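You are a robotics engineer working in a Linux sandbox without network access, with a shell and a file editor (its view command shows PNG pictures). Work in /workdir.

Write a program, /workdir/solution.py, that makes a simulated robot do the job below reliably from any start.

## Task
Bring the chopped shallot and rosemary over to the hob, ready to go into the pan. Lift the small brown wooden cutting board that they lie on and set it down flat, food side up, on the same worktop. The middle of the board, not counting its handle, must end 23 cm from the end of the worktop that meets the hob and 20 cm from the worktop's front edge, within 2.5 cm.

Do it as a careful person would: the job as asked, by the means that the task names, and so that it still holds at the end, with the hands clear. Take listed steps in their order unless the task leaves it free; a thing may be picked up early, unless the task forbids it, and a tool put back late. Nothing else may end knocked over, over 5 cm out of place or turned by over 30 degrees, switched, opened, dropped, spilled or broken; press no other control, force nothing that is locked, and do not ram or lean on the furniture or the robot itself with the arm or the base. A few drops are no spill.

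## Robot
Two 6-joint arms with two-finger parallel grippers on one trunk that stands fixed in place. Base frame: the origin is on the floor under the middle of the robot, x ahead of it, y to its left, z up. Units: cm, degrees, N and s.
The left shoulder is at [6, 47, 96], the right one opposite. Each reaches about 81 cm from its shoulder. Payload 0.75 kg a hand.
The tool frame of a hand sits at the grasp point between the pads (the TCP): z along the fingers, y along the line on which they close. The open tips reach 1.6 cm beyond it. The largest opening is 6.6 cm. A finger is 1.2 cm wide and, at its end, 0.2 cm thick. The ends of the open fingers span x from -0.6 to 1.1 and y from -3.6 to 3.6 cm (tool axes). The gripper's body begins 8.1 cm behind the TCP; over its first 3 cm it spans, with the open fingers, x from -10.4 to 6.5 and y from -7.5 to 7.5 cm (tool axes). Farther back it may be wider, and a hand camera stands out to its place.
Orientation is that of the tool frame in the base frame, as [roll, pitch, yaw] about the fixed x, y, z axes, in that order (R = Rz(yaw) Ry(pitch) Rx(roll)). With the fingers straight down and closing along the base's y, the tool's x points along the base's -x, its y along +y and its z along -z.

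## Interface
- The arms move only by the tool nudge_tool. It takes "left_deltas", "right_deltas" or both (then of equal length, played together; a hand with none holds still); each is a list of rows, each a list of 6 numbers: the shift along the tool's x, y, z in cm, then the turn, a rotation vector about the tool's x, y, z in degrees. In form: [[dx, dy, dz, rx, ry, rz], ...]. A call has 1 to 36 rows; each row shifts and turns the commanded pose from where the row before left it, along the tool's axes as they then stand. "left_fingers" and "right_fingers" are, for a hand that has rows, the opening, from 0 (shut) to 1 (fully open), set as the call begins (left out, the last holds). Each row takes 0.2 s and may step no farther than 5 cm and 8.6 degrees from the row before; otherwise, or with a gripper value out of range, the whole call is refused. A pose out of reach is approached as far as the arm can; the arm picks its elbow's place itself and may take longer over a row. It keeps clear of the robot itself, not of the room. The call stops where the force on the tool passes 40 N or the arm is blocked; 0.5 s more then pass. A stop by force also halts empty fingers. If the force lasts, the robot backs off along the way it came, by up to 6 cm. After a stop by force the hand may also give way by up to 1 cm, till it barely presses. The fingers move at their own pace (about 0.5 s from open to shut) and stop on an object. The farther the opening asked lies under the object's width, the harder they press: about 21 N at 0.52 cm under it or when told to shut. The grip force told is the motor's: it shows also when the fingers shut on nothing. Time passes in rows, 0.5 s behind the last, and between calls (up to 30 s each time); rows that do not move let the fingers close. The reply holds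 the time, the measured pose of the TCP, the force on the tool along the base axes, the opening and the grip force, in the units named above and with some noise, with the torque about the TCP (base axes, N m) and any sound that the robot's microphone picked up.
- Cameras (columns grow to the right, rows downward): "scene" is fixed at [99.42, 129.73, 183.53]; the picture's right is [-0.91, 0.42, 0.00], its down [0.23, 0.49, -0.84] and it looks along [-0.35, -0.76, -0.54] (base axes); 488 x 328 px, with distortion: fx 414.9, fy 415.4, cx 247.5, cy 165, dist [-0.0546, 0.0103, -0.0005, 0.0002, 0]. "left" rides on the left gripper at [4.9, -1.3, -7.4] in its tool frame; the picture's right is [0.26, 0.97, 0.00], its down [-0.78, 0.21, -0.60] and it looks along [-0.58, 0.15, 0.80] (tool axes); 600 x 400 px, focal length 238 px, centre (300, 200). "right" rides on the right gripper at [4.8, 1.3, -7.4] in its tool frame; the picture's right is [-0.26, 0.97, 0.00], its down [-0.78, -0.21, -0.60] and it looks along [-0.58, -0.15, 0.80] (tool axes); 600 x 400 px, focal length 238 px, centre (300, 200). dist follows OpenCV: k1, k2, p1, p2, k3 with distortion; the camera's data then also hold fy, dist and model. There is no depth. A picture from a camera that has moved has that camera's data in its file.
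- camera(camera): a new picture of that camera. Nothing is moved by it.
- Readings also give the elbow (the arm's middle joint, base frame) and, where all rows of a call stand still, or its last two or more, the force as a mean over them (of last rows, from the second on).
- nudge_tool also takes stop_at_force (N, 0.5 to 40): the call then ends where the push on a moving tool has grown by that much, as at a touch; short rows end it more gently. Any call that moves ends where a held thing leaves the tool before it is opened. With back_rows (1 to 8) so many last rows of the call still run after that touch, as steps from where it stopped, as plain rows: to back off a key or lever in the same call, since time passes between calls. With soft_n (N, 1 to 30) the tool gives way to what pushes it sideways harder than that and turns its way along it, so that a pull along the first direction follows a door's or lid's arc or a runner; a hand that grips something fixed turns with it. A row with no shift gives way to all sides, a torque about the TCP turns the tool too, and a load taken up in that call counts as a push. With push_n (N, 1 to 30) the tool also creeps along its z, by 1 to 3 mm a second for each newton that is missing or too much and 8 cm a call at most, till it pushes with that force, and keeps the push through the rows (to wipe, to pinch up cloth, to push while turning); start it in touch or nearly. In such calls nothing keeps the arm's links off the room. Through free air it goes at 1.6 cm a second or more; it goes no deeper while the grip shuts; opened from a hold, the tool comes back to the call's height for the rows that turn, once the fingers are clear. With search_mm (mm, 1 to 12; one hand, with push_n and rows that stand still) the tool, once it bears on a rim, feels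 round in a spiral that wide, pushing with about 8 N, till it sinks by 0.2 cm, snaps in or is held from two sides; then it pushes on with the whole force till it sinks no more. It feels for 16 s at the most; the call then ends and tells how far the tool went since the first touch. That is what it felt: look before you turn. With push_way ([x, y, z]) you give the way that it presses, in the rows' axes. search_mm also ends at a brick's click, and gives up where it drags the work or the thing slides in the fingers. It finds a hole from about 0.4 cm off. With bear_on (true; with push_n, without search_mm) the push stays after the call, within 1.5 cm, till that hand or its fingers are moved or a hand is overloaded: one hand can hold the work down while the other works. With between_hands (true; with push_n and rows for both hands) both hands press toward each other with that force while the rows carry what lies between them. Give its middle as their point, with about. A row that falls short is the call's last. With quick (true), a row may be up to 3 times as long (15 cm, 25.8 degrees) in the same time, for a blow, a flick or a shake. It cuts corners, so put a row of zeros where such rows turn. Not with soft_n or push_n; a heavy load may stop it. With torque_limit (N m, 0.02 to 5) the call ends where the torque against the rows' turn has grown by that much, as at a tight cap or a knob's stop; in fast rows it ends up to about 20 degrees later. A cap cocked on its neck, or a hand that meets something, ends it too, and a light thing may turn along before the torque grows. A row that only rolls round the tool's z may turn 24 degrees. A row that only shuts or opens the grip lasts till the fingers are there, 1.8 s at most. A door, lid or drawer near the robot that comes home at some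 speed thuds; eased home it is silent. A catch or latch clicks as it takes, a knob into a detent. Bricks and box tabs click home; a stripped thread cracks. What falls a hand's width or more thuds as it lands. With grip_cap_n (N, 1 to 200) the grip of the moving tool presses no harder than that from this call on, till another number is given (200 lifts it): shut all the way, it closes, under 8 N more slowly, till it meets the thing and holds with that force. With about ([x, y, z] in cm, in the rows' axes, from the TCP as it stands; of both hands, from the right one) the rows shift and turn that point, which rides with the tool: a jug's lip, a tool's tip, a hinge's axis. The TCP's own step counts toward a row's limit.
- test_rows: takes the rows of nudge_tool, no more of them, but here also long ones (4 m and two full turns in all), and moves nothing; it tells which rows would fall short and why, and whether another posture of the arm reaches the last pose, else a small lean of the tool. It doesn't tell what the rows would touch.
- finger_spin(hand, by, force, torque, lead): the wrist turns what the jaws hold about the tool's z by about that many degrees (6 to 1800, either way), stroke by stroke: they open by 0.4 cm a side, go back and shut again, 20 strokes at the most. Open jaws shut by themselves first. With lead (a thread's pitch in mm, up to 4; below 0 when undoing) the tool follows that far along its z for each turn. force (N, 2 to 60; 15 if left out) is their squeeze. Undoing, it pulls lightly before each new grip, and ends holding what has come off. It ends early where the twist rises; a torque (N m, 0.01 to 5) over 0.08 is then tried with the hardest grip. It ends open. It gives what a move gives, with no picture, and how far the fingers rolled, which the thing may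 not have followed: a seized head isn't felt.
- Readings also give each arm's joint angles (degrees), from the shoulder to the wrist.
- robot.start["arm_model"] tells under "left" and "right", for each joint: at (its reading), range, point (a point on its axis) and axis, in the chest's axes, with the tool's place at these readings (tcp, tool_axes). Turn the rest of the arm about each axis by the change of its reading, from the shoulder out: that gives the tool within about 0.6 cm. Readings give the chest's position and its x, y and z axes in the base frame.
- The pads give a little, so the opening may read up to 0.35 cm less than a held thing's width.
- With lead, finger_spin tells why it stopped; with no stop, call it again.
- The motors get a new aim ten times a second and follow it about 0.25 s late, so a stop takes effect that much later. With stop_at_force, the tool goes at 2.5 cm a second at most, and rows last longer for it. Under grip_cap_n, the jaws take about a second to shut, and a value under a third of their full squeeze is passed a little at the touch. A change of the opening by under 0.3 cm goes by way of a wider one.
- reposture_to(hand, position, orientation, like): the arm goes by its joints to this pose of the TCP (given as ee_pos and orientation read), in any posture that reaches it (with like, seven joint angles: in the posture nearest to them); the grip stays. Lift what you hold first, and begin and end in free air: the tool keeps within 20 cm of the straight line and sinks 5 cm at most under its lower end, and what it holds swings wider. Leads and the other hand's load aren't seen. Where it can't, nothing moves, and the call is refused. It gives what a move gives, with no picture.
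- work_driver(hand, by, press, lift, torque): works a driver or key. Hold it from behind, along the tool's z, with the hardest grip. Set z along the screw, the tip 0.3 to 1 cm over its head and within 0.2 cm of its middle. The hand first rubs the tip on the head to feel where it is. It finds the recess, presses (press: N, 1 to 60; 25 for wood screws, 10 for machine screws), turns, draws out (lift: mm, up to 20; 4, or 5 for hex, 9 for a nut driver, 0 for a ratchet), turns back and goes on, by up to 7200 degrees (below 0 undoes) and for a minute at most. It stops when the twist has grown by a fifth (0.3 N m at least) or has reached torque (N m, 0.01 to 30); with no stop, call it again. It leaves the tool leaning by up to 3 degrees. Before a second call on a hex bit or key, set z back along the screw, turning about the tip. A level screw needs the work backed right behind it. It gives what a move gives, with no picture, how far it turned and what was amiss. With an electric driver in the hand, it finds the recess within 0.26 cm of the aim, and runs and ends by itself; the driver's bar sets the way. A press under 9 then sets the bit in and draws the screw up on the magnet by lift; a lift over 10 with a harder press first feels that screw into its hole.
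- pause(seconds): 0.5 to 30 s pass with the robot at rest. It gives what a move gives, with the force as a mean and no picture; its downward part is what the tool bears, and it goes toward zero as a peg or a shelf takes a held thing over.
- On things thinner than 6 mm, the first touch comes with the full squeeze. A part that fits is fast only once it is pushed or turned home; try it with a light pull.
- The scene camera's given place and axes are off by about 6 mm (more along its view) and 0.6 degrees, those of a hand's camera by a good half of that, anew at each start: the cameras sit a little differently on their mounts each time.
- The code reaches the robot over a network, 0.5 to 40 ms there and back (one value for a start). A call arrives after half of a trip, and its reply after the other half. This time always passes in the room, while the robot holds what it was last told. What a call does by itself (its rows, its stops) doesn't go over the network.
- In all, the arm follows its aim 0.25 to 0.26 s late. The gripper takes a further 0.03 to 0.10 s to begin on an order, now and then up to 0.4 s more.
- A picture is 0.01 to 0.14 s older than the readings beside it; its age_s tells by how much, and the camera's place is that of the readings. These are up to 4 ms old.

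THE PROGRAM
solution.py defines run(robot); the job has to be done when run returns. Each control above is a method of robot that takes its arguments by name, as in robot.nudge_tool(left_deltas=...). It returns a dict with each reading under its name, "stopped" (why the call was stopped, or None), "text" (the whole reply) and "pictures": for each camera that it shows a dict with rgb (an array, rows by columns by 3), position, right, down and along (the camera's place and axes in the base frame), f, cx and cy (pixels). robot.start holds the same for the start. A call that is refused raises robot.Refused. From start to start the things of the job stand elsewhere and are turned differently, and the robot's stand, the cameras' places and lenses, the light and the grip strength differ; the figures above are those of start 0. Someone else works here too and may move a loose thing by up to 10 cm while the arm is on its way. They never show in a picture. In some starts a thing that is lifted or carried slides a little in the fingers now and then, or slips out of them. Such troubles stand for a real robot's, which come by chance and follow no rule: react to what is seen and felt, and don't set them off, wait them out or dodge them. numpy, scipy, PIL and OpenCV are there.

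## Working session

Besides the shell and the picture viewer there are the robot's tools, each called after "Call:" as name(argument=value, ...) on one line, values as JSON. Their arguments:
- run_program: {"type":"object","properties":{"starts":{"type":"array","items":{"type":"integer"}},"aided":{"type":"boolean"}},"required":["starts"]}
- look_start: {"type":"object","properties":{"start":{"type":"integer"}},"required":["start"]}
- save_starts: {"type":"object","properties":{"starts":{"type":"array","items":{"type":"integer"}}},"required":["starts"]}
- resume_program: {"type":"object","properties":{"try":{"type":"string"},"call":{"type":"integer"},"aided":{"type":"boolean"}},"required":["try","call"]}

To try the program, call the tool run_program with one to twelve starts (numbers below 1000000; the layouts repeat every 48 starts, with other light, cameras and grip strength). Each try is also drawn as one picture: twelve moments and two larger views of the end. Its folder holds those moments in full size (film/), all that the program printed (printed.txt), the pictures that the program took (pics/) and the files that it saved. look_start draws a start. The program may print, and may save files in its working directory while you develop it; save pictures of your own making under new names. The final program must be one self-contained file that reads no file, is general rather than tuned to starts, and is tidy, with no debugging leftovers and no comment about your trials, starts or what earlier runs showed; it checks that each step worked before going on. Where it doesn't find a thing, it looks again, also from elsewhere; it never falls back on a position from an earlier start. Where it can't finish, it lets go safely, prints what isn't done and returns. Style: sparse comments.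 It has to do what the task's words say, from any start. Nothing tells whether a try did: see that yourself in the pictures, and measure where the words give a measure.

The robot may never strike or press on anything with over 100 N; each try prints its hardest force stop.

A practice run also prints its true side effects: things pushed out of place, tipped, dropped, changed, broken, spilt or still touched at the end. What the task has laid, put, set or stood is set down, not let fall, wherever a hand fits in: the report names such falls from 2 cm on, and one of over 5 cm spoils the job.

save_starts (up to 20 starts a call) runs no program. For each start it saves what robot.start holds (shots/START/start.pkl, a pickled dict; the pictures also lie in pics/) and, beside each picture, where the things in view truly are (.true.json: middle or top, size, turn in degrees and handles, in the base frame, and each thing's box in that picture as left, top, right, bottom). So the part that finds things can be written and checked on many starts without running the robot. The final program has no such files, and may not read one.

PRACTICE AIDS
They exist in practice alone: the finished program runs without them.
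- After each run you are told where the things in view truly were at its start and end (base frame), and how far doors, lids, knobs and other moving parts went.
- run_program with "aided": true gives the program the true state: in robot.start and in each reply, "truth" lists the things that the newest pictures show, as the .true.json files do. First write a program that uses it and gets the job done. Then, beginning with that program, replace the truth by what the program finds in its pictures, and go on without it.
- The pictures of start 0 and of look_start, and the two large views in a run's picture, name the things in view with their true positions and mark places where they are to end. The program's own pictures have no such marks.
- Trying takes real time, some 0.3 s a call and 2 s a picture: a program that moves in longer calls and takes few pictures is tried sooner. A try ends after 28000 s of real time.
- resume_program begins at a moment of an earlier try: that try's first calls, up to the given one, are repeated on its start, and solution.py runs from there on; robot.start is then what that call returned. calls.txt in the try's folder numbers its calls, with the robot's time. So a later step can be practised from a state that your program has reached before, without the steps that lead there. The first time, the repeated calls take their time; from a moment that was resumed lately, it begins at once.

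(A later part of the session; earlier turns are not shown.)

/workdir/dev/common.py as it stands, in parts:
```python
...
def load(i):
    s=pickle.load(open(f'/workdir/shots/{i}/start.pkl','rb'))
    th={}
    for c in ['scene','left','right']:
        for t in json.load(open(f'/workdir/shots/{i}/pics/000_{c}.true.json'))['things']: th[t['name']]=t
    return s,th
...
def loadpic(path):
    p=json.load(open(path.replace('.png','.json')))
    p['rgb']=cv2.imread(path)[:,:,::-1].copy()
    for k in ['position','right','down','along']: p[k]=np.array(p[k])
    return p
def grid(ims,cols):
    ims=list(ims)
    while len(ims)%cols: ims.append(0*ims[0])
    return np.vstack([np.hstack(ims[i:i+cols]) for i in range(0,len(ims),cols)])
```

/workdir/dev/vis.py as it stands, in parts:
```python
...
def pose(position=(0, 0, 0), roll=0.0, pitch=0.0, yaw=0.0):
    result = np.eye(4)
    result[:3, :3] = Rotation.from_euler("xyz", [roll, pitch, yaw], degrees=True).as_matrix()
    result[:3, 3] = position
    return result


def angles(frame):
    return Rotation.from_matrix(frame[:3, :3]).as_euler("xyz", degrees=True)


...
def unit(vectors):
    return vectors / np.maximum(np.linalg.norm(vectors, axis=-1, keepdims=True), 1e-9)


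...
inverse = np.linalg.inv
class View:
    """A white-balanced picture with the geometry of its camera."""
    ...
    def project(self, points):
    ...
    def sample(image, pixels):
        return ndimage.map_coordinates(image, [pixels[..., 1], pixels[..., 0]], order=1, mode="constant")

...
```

View /workdir/dev/o.png

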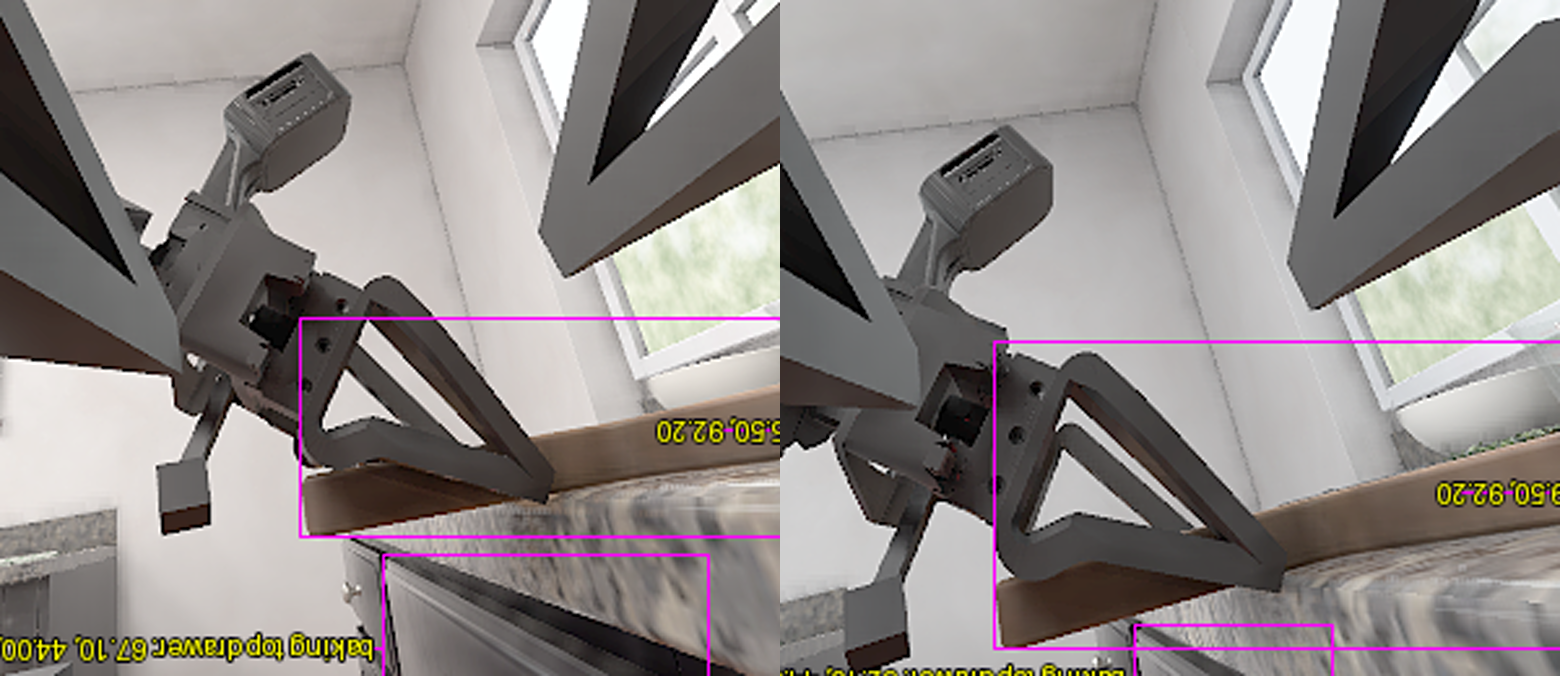

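```bash
cd /workdir/dev && python - <<'E'
from common import *
np.set_printoptions(precision=2,suppress=True,linewidth=200)
s,th=load(0)
import pprint
print(s['arm_model'])
print([k for k in s.keys()])
print(list(th.keys()))
for i in range(48):
    s,th=load(i);w=th['stove-side worktop']['top'];c=th['small cutting board']['centre']
    print(i,'edge',w[0]-21,'hob',w[1]-22,'board',round(c[0]+5.5),round(c[1]),'L',np.round(s['left_ee_pos']),'R',np.round(s['right_ee_pos']),'f',s['pictures']['left']['f'],s['pictures']['right']['f'])
ims=[load(i)[0]['pictures'][c]['rgb'][:,:,::-1] for i in (1,16,18,33) for c in ('left','right')]
cv2.imwrite('o.png',cv2.resize(grid(ims,2),None,fx=0.9,fy=0.9))
E
```

```text
{'left': {'at': [-41.74, 2.35, 0.0, 85.42, -0.06, 94.26, -41.65], 'range': [[-175.0, 175.0], [-104.0, 70.0], [0.0, 0.0], [2.0, 178.0], [-175.0, 175.0], [-105.0, 126.0], [-175.0, 175.0]], 'point': [[6.0, 47.0, -4.81], [6.0, 47.0, 0.0], [6.0, 47.0, 0.0], [11.36, 51.78, 29.73], [26.27, 65.08, 30.51], [33.73, 71.74, 30.9], [33.44, 71.5, 20.43]], 'axis': [[0.0, 0.0, -1.0], [-0.6657, 0.7462, 0.0], [0.0, 0.0, 0.0], [-0.6657, 0.7462, 0.0], [-0.7456, -0.6652, -0.0389], [-0.6657, 0.7462, 0.001], [0.0271, 0.0228, 0.9994]], 'slides': [False, False, False, False, False, False, False], 'tcp': [33.19, 71.28, 10.94], 'tool_axes': [[-0.9997, -0.0021, 0.0264], [-0.0027, 0.9997, -0.0228], [-0.0263, -0.0228, -0.9994]]}, 'right': {'at': [60.13, 14.44, 0.0, 66.74, 0.03, 99.53, 60.0], 'range': [[-175.0, 175.0], [-104.0, 70.0], [0.0, 0.0], [2.0, 178.0], [-175.0, 175.0], [-105.0, 126.0], [-175.0, 175.0]], 'point': [[6.0, -47.0, -4.8], [6.0, -47.0, 0.0], [6.0, -47.0, 0.0], [12.6, -35.51, 27.57], [22.44, -18.37, 30.63], [27.36, -9.8, 32.17], [27.29, -9.91, 21.69]], 'axis': [[0.0, 0.0, 1.0], [-0.8672,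 0.498, 0.0], [0.0, 0.0, 0.0], [-0.8672, 0.498, 0.0], [0.4921, 0.8569, 0.1533], [-0.8672, 0.4979, 0.0004], [-0.0066, -0.0106, -0.9999]], 'slides': [False, False, False, False, False, False, False], 'tcp': [27.24, -10.01, 12.19], 'tool_axes': [[-1.0, -0.0016, 0.0058], [-0.0016, 0.9999, -0.0106], [-0.0058, -0.0106, -0.9999]]}}
['stopped', 'text', 't', 'left_ee_pos', 'left_orientation', 'left_contact_force', 'left_torque', 'left_finger_gap', 'left_finger_force', 'left_joint angles', 'left_elbow', 'right_ee_pos', 'right_orientation', 'right_contact_force', 'right_torque', 'right_finger_gap', 'right_finger_force', 'right_joint angles', 'right_elbow', 'chest position', 'chest axes', 'pictures', 'arm_model']
['small cutting board', 'stove-side worktop']
0 edge 45.0 hob -45.0 board 53 20 L [ 33.  71. 107.] R [ 27. -10. 108.] f 237.7 237.7
1 edge 25.0 hob -70.0 board 46 -8 L [ 30.  47. 116.] R [ 31. -47. 119.] f 237.7 237.7
2 edge 30.0 hob -45.0 board 48 12 L [ 27.  11. 108.] R [ 32. -16. 108.] f 237.7 237.7
3 edge 30.0 hob -35.0 board 48 5 L [ 28.   7. 108.] R [ 31. -18. 108.] f 237.7 237.7
4 edge 40.0 hob -40.0 board 58 6 L [ 35.  69. 107.] R [ 31. -17. 108.] f 237.7 237.7
5 edge 45.0 hob -40.0 board 49 18 L [ 33.  72. 107.] R [ 26. -13. 113.] f 237.7 237.7
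6 edge 45.0 hob -40.0 board 68 20 L [ 32.  73. 107.] R [ 28.  -9. 108.] f 237.7 237.7
7 edge 40.0 hob -45.0 board 64 19 L [ 33.  71. 107.] R [ 27. -11. 108.] f 237.7 237.7
8 edge 40.0 hob -40.0 board 44 18 L [ 31.  17. 113.] R [ 27. -11. 108.] f 237.7 237.7
9 edge 25.0 hob -60.0 board 43 -6 L [ 30.  47. 116.] R [ 28. -31. 117.] f 237.7 237.7
10 edge 45.0 hob -40.0 board 63 19 L [ 32.  72. 109.] R [ 28.  -9. 108.] f 237.7 237.7
11 edge 40.0 hob -45.0 board 61 17 L [ 34.  71. 107.] R [ 31. -18. 112.] f 237.7 237.7
12 edge 40.0 hob -40.0 board 58 21 L [ 32.  73. 107.] R [ 27.  -9. 108.] f 237.7 237.7
13 edge 40.0 hob -35.0 board 65 15 L [ 32.  72. 110.] R [ 27. -12. 108.] f 237.7 237.7
14 edge 30.0 hob -35.0 board 57 16 L [ 32.  73. 107.] R [ 26. -12. 108.] f 237.7 237.7
15 edge 30.0 hob -55.0 board 55 6 L [ 38.  65. 107.] R [ 29. -20. 113.] f 237.7 237.7
16 edge 45.0 hob -40.0 board 63 16 L [ 33.  72. 110.] R [ 27.  -9. 108.] f 237.7 237.7
17 edge 30.0 hob -25.0 board 48 14 L [ 36.  26. 108.] R [ 28.  -6. 108.] f 237.7 237.7
18 edge 40.0 hob -40.0 board 58 20 L [ 32.  72. 107.] R [ 27. -10. 108.] f 237.7 237.7
19 edge 30.0 hob -35.0 board 48 8 L [ 28.   8. 108.] R [ 26. -12. 110.] f 237.7 237.7
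20 edge 35.0 hob -40.0 board 55 12 L [ 34.  71. 107.] R [ 27. -11. 112.] f 237.7 237.7
21 edge 40.0 hob -45.0 board 58 -4 L [ 29.   3. 108.] R [ 30. -19. 108.] f 237.7 237.7
22 edge 45.0 hob -40.0 board 53 20 L [ 31.  17. 108.] R [ 32. -16. 108.] f 237.7 237.7
23 edge 30.0 hob -45.0 board 35 16 L [ 27.  11. 108.] R [ 32. -16. 108.] f 237.7 237.7
24 edge 25.0 hob -60.0 board 43 0 L [ 30.  47. 116.] R [ 26. -33. 119.] f 237.7 237.7
25 edge 45.0 hob -45.0 board 62 2 L [ 28.   8. 108.] R [ 30. -19. 108.] f 237.7 237.7
26 edge 40.0 hob -35.0 board 47 17 L [ 30.  18. 112.] R [ 26. -12. 108.] f 237.7 237.7
27 edge 40.0 hob -45.0 board 66 7 L [ 27.  11. 108.] R [ 35. -24. 108.] f 237.7 237.7
28 edge 40.0 hob -45.0 board 58 14 L [ 34.  70. 107.] R [ 31. -17. 108.] f 237.7 237.7
29 edge 35.0 hob -30.0 board 60 20 L [ 35.  23. 108.] R [ 27. -10. 108.] f 237.7 237.7
30 edge 35.0 hob -40.0 board 62 15 L [ 33.  71. 110.] R [ 32. -16. 108.] f 237.7 237.7
31 edge 45.0 hob -40.0 board 62 3 L [ 27.  10. 108.] R [ 29. -20. 113.] f 237.7 237.7
32 edge 30.0 hob -35.0 board 48 11 L [ 27.  10. 108.] R [ 27. -11. 112.] f 237.7 237.7
33 edge 40.0 hob -45.0 board 70 19 L [ 33.  71. 110.] R [ 26. -13. 111.] f 237.7 237.7
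34 edge 30.0 hob -35.0 board 61 13 L [ 26.  12. 108.] R [ 27. -10. 108.] f 237.7 237.7
35 edge 30.0 hob -45.0 board 48 8 L [ 36.  68. 107.] R [ 31. -17. 108.] f 237.7 237.7
36 edge 40.0 hob -35.0 board 62 16 L [ 31.  17. 108.] R [ 26. -12. 108.] f 237.7 237.7
37 edge 35.0 hob -40.0 board 64 16 L [ 33.  72. 107.] R [ 27. -11. 108.] f 237.7 237.7
38 edge 30.0 hob -35.0 board 51 9 L [ 27.   9. 108.] R [ 31. -16. 108.] f 237.7 237.7
39 edge 30.0 hob -35.0 board 38 10 L [ 28.   9. 112.] R [ 31. -17. 108.] f 237.7 237.7
40 edge 40.0 hob -40.0 board 58 10 L [ 34.  70. 107.] R [ 26. -13. 108.] f 237.7 237.7
41 edge 35.0 hob -40.0 board 60 15 L [ 33.  71. 107.] R [ 27. -11. 108.] f 237.7 237.7
42 edge 30.0 hob -15.0 board 51 33 L [ 38.  37. 108.] R [ 29.  -2. 108.] f 237.7 237.7
43 edge 40.0 hob -40.0 board 64 22 L [ 32.  73. 107.] R [ 26. -12. 108.] f 237.7 237.7
44 edge 40.0 hob -35.0 board 58 25 L [ 30.  75. 107.] R [ 27. -10. 108.] f 237.7 237.7
45 edge 40.0 hob -35.0 board 68 27 L [ 30.  75. 110.] R [ 27. -10. 108.] f 237.7 237.7
46 edge 35.0 hob -40.0 board 61 13 L [ 33.  71. 107.] R [ 26. -12. 108.] f 237.7 237.7
47 edge 45.0 hob -40.0 board 70 17 L [ 33.  72. 107.] R [ 27. -10. 108.] f 237.7 237.7
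```

View /workdir/dev/o.png

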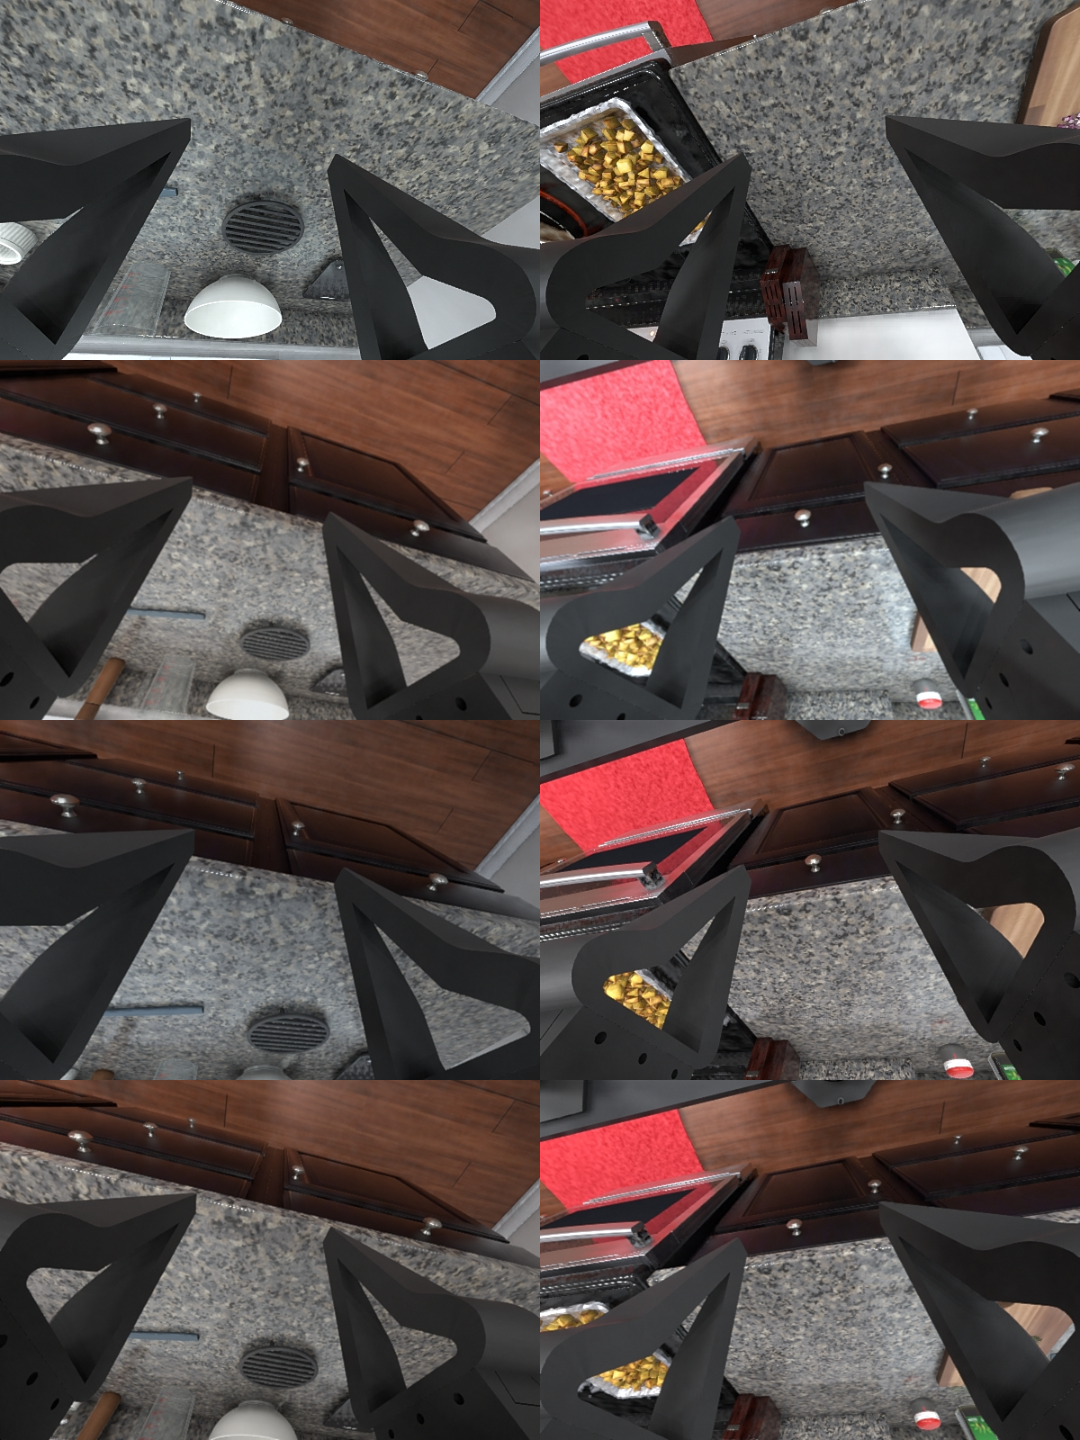

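```bash
cd /workdir/dev && cat > t4.py <<'E'
from common import *
from vis import *
np.set_printoptions(precision=2,suppress=True,linewidth=200)
M=[];st=[]
for i in range(60):
    s,th=load(i)
    for c in ('left','right'):
        v=View(c,s['pictures'][c]);T=pose(s[c+'_ee_pos'],*s[c+'_orientation'])
        m=inverse(T)@v.pose
        if c=='left': M.append([*m[:3,3],*angles(m),s['left_finger_gap']])
        st.append(v.grey if c=='left' else v.grey[:,::-1])
print(np.mean(M,0),np.std(M,0))
im=np.mean(st,0);im=cv2.cvtColor(np.clip(im*2,0,255).astype('uint8'),cv2.COLOR_GRAY2BGR)
s,th=load(0);v=View('left',s['pictures']['left']);v.pose=pose(np.mean(M,0)[:3],*np.mean(M,0)[3:6])
im=cv2.resize(im,None,fx=2.4,fy=2.4,interpolation=cv2.INTER_CUBIC)
for sg in (-1,1):
    P=np.array([(-0.6-6*0.364,3.3,-4.4),(-0.6,3.3,1.6),(0.6,3.3,1.6),(0.6,3.5,1.6),(0.6+4*0.364,3.5+4*0.15,-2.4)])*[1,sg,1]
    cv2.polylines(im,[((v.project(P)+0.5)*2.4).astype(np.int32)],False,(0,255,0))
cv2.imwrite('o.png',im)
E
python t4.py
```

```text
[  4.85  -1.31  -7.49 -36.63   0.01  75.17   6.6 ] [0.07 0.06 0.03 0.04 0.06 0.05 0.01]
```

View /workdir/dev/o.png

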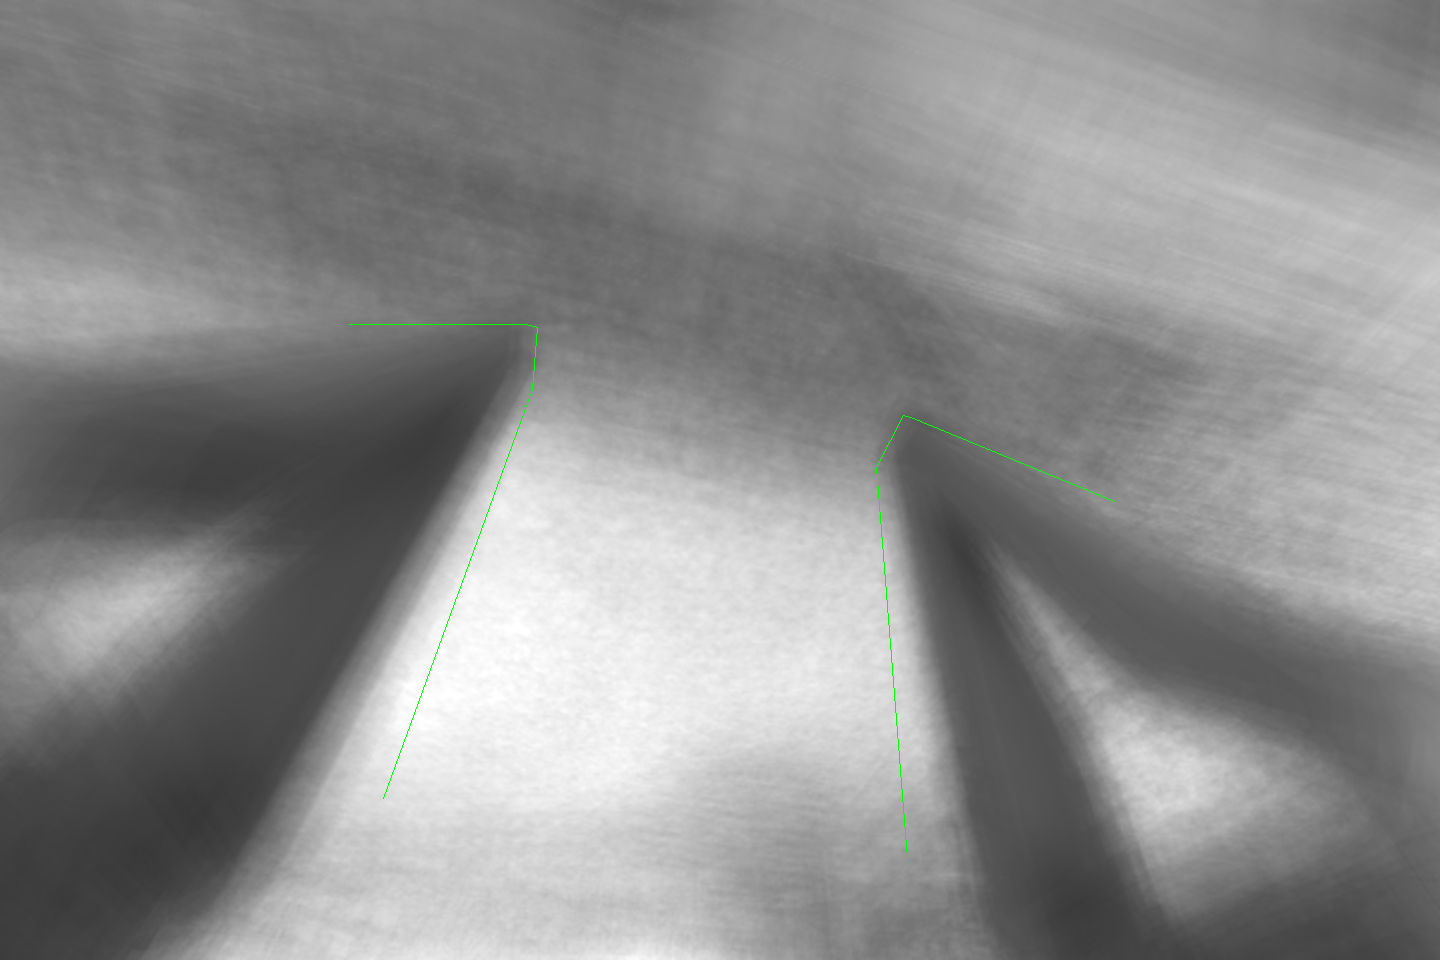

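```bash
cd /workdir/dev && cat > t5.py <<'E'
from common import *
from vis import *
import itertools
np.set_printoptions(precision=2,suppress=True,linewidth=200)
F=np.array([(-2.8,4.0,-4.4),(-0.6,3.4,1.6),(0.6,3.4,1.6),(2.0,4.2,-2.4)])
def pts(F):
    P=[];D=[]
    for sg in (-1,1):
        for (a,b),n in zip(zip(F,F[1:]),(14,5,14)):
            for t in np.linspace(0,1,n+2)[1:-1]: P.append((a+t*(b-a))*[1,sg,1]);D.append(unit(b-a)*[1,sg,1]*sg)
    return np.array(P),np.array(D)
def normals(v,P,D):
    al=unit(v.project(P+0.1*D)-v.project(P));return np.column_stack([al[:,1],-al[:,0]])
def score(v,px,n): return np.tanh(2*(v.sample(v.L,px+2*n)-v.sample(v.L,px-2*n)))
def calib(v,F):
    P,D=pts(F);n=normals(v,P,D);o=np.zeros(3)
    for reach in (0.8,0.12):
        g=o+np.array(list(itertools.product(np.linspace(-reach,reach,17),repeat=3)))
        sc=score(v,v.project(P-g[:,None]),n).mean(1);o=g[np.argmax(sc)]
    return o,sc.max()
V=[]
for i in range(60):
    s,th=load(i)
    for c in ('left','right'):
        v=View(c,s['pictures'][c]);T=pose(s[c+'_ee_pos'],*s[c+'_orientation'])
        v.pose=inverse(T)@v.pose;v.L=cv2.GaussianBlur(np.log(v.rgb.max(2)+10),(0,0),1.0);V.append(v)
for it in range(4):
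    R=[calib(v,F) for v in V];O=np.array([r[0] for r in R]);S=np.array([r[1] for r in R])
    print(O.mean(0),O.std(0),np.abs(O).max(0),np.percentile(S,[0,10,50,90]))
    P,D=pts(F);obs=[]
    for v,o in zip(V,O):
        n=normals(v,P,D);px=v.project(P-o);offs=np.arange(-6,6.1,0.25)
        sc=np.array([v.sample(v.L,px+(k+1)*n)-v.sample(v.L,px+(k-1)*n) for k in offs]);b=sc.argmax(0)
        obs.append((px+offs[b][:,None]*n,n,np.clip(sc.max(0)*3,0,1)))
    O-=O.mean(0)
    def res(x):
        G=F+x.reshape(4,3);P,_=pts(G)
        return np.concatenate([np.sum((v.project(P-o)-p)*n,1)*w for v,o,(p,n,w) in zip(V,O,obs)]+[x*3])
    r=least_squares(res,np.zeros(12),loss='cauchy',f_scale=1.0);F=F+r.x.reshape(4,3);print(F.tolist(),np.median(np.abs(r.fun)))
print(F)
for i in (16,18):
    print(i,calib(V[2*i],F))
    v=View('left',loadpic(f'../runs/014_start{i}/pics/005_left.png'));v.pose=V[2*i].pose;v.L=cv2.GaussianBlur(np.log(v.rgb.max(2)+10),(0,0),1.0);print(calib(v,F))
for i in (0,10,12):print(i,calib(V[2*i],F))
ims=[]
for k in list(np.argsort(S)[:4])+[32,36]:
    v=V[k];o,_=calib(v,F);im=(255*np.clip(v.rgb[:,:,::-1]/255,0,1)**0.6).astype('uint8').copy()
    for p in v.project(pts(F)[0]-o): cv2.circle(im,tuple(np.round(p).astype(int)),1,(0,255,0),-1)
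    ims.append(im)
cv2.imwrite('o.png',grid(ims,3))
E
time python t5.py
```

```text
[-0.12  0.02  0.26] [0.32 0.24 0.52] [0.92 0.71 0.92] [0.24 0.33 0.49 0.65]
[[-2.751796477523281, 4.045548033878574, -4.780252045428194], [-0.40053700108778045, 3.398520165307106, 1.548906943071522], [0.6693114086070538, 3.407533467581713, 1.685611158919808], [1.881611569424678, 5.075414464225128, -2.8733531719337884]] 0.7639498355578365
[0.03 0.04 0.18] [0.29 0.23 0.49] [0.7  0.67 0.92] [0.26 0.32 0.49 0.79]
[[-2.850241251840825, 4.088875700105683, -5.079266098297243], [-0.35544588122043114, 3.392099032764563, 1.588924907889487], [0.633504106086992, 3.4551869371915633, 1.7293150016178853], [1.5714843193798371, 5.657311363095545, -2.9157459145297335]] 0.7437857091380013
[0.01 0.04 0.09] [0.3  0.23 0.49] [0.71 0.73 0.92] [0.23 0.31 0.51 0.86]
[[-3.0343366518281467, 4.155656308885977, -5.378441798888533], [-0.38902925078713674, 3.413720594384711, 1.6305446035876838], [0.5814710028380657, 3.5027138345243003, 1.8113147775545138], [1.5278232287755835, 5.829958947739353, -3.136903124739877]] 0.6796477181848584
[-0.01  0.04  0.05] [0.3  0.23 0.49] [0.77 0.77 0.92] [0.24 0.31 0.5  0.86]
[[-3.2608810869249942, 4.235671540262164, -5.821105264883433], [-0.4037908884246683, 3.4214827721369456, 1.6621996481068333], [0.5463374449443272, 3.530202802557728, 1.8741524010241541], [1.5338605949621054, 5.933214221649768, -3.289316282414455]] 0.6691124139489889
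[[-3.26  4.24 -5.82]
 [-0.4   3.42  1.66]
 [ 0.55  3.53  1.87]
 [ 1.53  5.93 -3.29]]
16 (array([ 0.05,  0.46, -0.33]), np.float32(0.48122868))
(array([ 0.05,  0.43, -0.48]), np.float32(0.8779904))
18 (array([-0.43,  0.07,  0.7 ]), np.float32(0.43205702))
(array([-0.55,  0.07,  0.1 ]), np.float32(0.87710094))
0 (array([0.4 , 0.04, 0.48]), np.float32(0.36673814))
10 (array([ 0.03, -0.14,  0.83]), np.float32(0.4023519))
12 (array([-0.04,  0.05,  0.45]), np.float32(0.44477472))
real	0m42.853s
user	0m40.130s
sys	0m6.248s
```

View /workdir/dev/o.png

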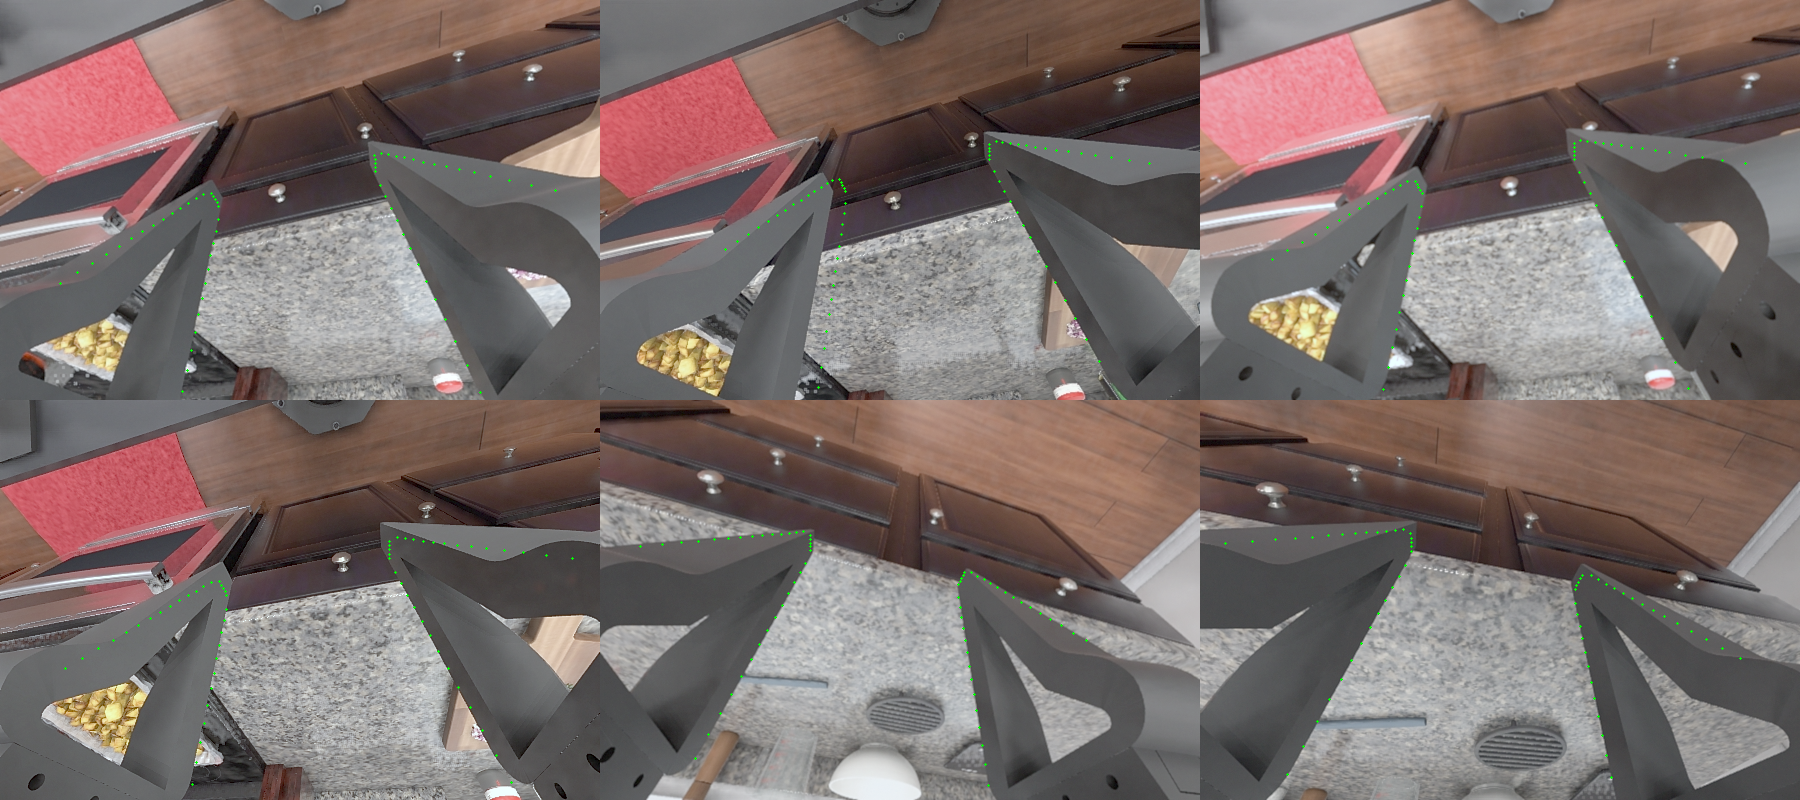

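```bash
cd /workdir/dev && sed -i 's/cv2.GaussianBlur(np.log(v.rgb.max(2)+10),(0,0),1.0)/lum(v)/g' t5.py && sed -i 's/^def pts(F):/def lum(v): return cv2.GaussianBlur(np.log(v.grey+25+4*np.maximum(v.warmth,0)),(0,0),1.0)\ndef pts(F):/' t5.py && sed -i 's/^F=.*/F=np.array([(-2.7,4.05,-4.4),(-0.45,3.4,1.6),(0.6,3.45,1.6),(1.8,4.9,-2.4)])/; s/\[x\*3\]/[x*np.tile([1,1,30],4)]/' t5.py && time python t5.py
```

```text
[-0.06  0.04 -0.08] [0.29 0.24 0.46] [0.75 0.73 0.92] [0.27 0.34 0.49 0.7 ]
[[-2.6642529985798746, 4.057876977742071, -4.403642856186636], [-0.3748830020516366, 3.428744602132551, 1.852581801549205], [0.5937117461949166, 3.5108143953502298, 2.086804291683735], [1.5194696788740572, 5.29672391341564, -2.016944769368271]] 0.8784166582773689
[0.02 0.04 0.13] [0.29 0.22 0.41] [0.85 0.63 0.92] [0.27 0.33 0.51 0.82]
[[-2.8746372343618485, 4.152816184218004, -4.636228299857806], [-0.4171420723566539, 3.459697318948005, 1.916184108895308], [0.5648863645505835, 3.5282909212056563, 2.0759265560072855], [1.4358342351692943, 5.462047495760698, -2.168063678717753]] 0.7611168110833195
[-0.01  0.04  0.01] [0.29 0.25 0.44] [0.71 0.82 0.92] [0.25 0.34 0.51 0.83]
[[-3.1305192574812364, 4.2607907847257085, -4.966293314098181], [-0.4834176144539093, 3.5074015837358012, 2.067620970863365], [0.5477983987778826, 3.5547395883903428, 2.1669460672670753], [1.356808910107258, 5.740674547554775, -2.185808694553825]] 0.7430127224798182
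[ 0.    0.04 -0.  ] [0.3  0.25 0.44] [0.79 0.8  0.92] [0.25 0.34 0.51 0.82]
[[-3.1883649365532842, 4.2767996723751684, -4.980358241425895], [-0.5468380122418699, 3.544549335880816, 2.1916678445971303], [0.46434248082321106, 3.617107199118581, 2.3719190828744185], [1.341208841844722, 5.9137053015159236, -2.29637316047413]] 0.7368728955525707
[[-3.19  4.28 -4.98]
 [-0.55  3.54  2.19]
 [ 0.46  3.62  2.37]
 [ 1.34  5.91 -2.3 ]]
16 (array([ 0.11,  0.42, -0.14]), np.float32(0.5484542))
(array([ 0.1 ,  0.4 , -0.26]), np.float32(0.8929622))
18 (array([-0.47,  0.02,  0.46]), np.float32(0.5287138))
(array([-0.5 ,  0.03,  0.32]), np.float32(0.8635019))
0 (array([0.48, 0.  , 0.7 ]), np.float32(0.38930637))
10 (array([-0.03, -0.2 ,  0.62]), np.float32(0.4396808))
12 (array([-0.1 ,  0.  ,  0.14]), np.float32(0.4969502))
real	0m37.471s
user	0m35.363s
sys	0m5.233s
```

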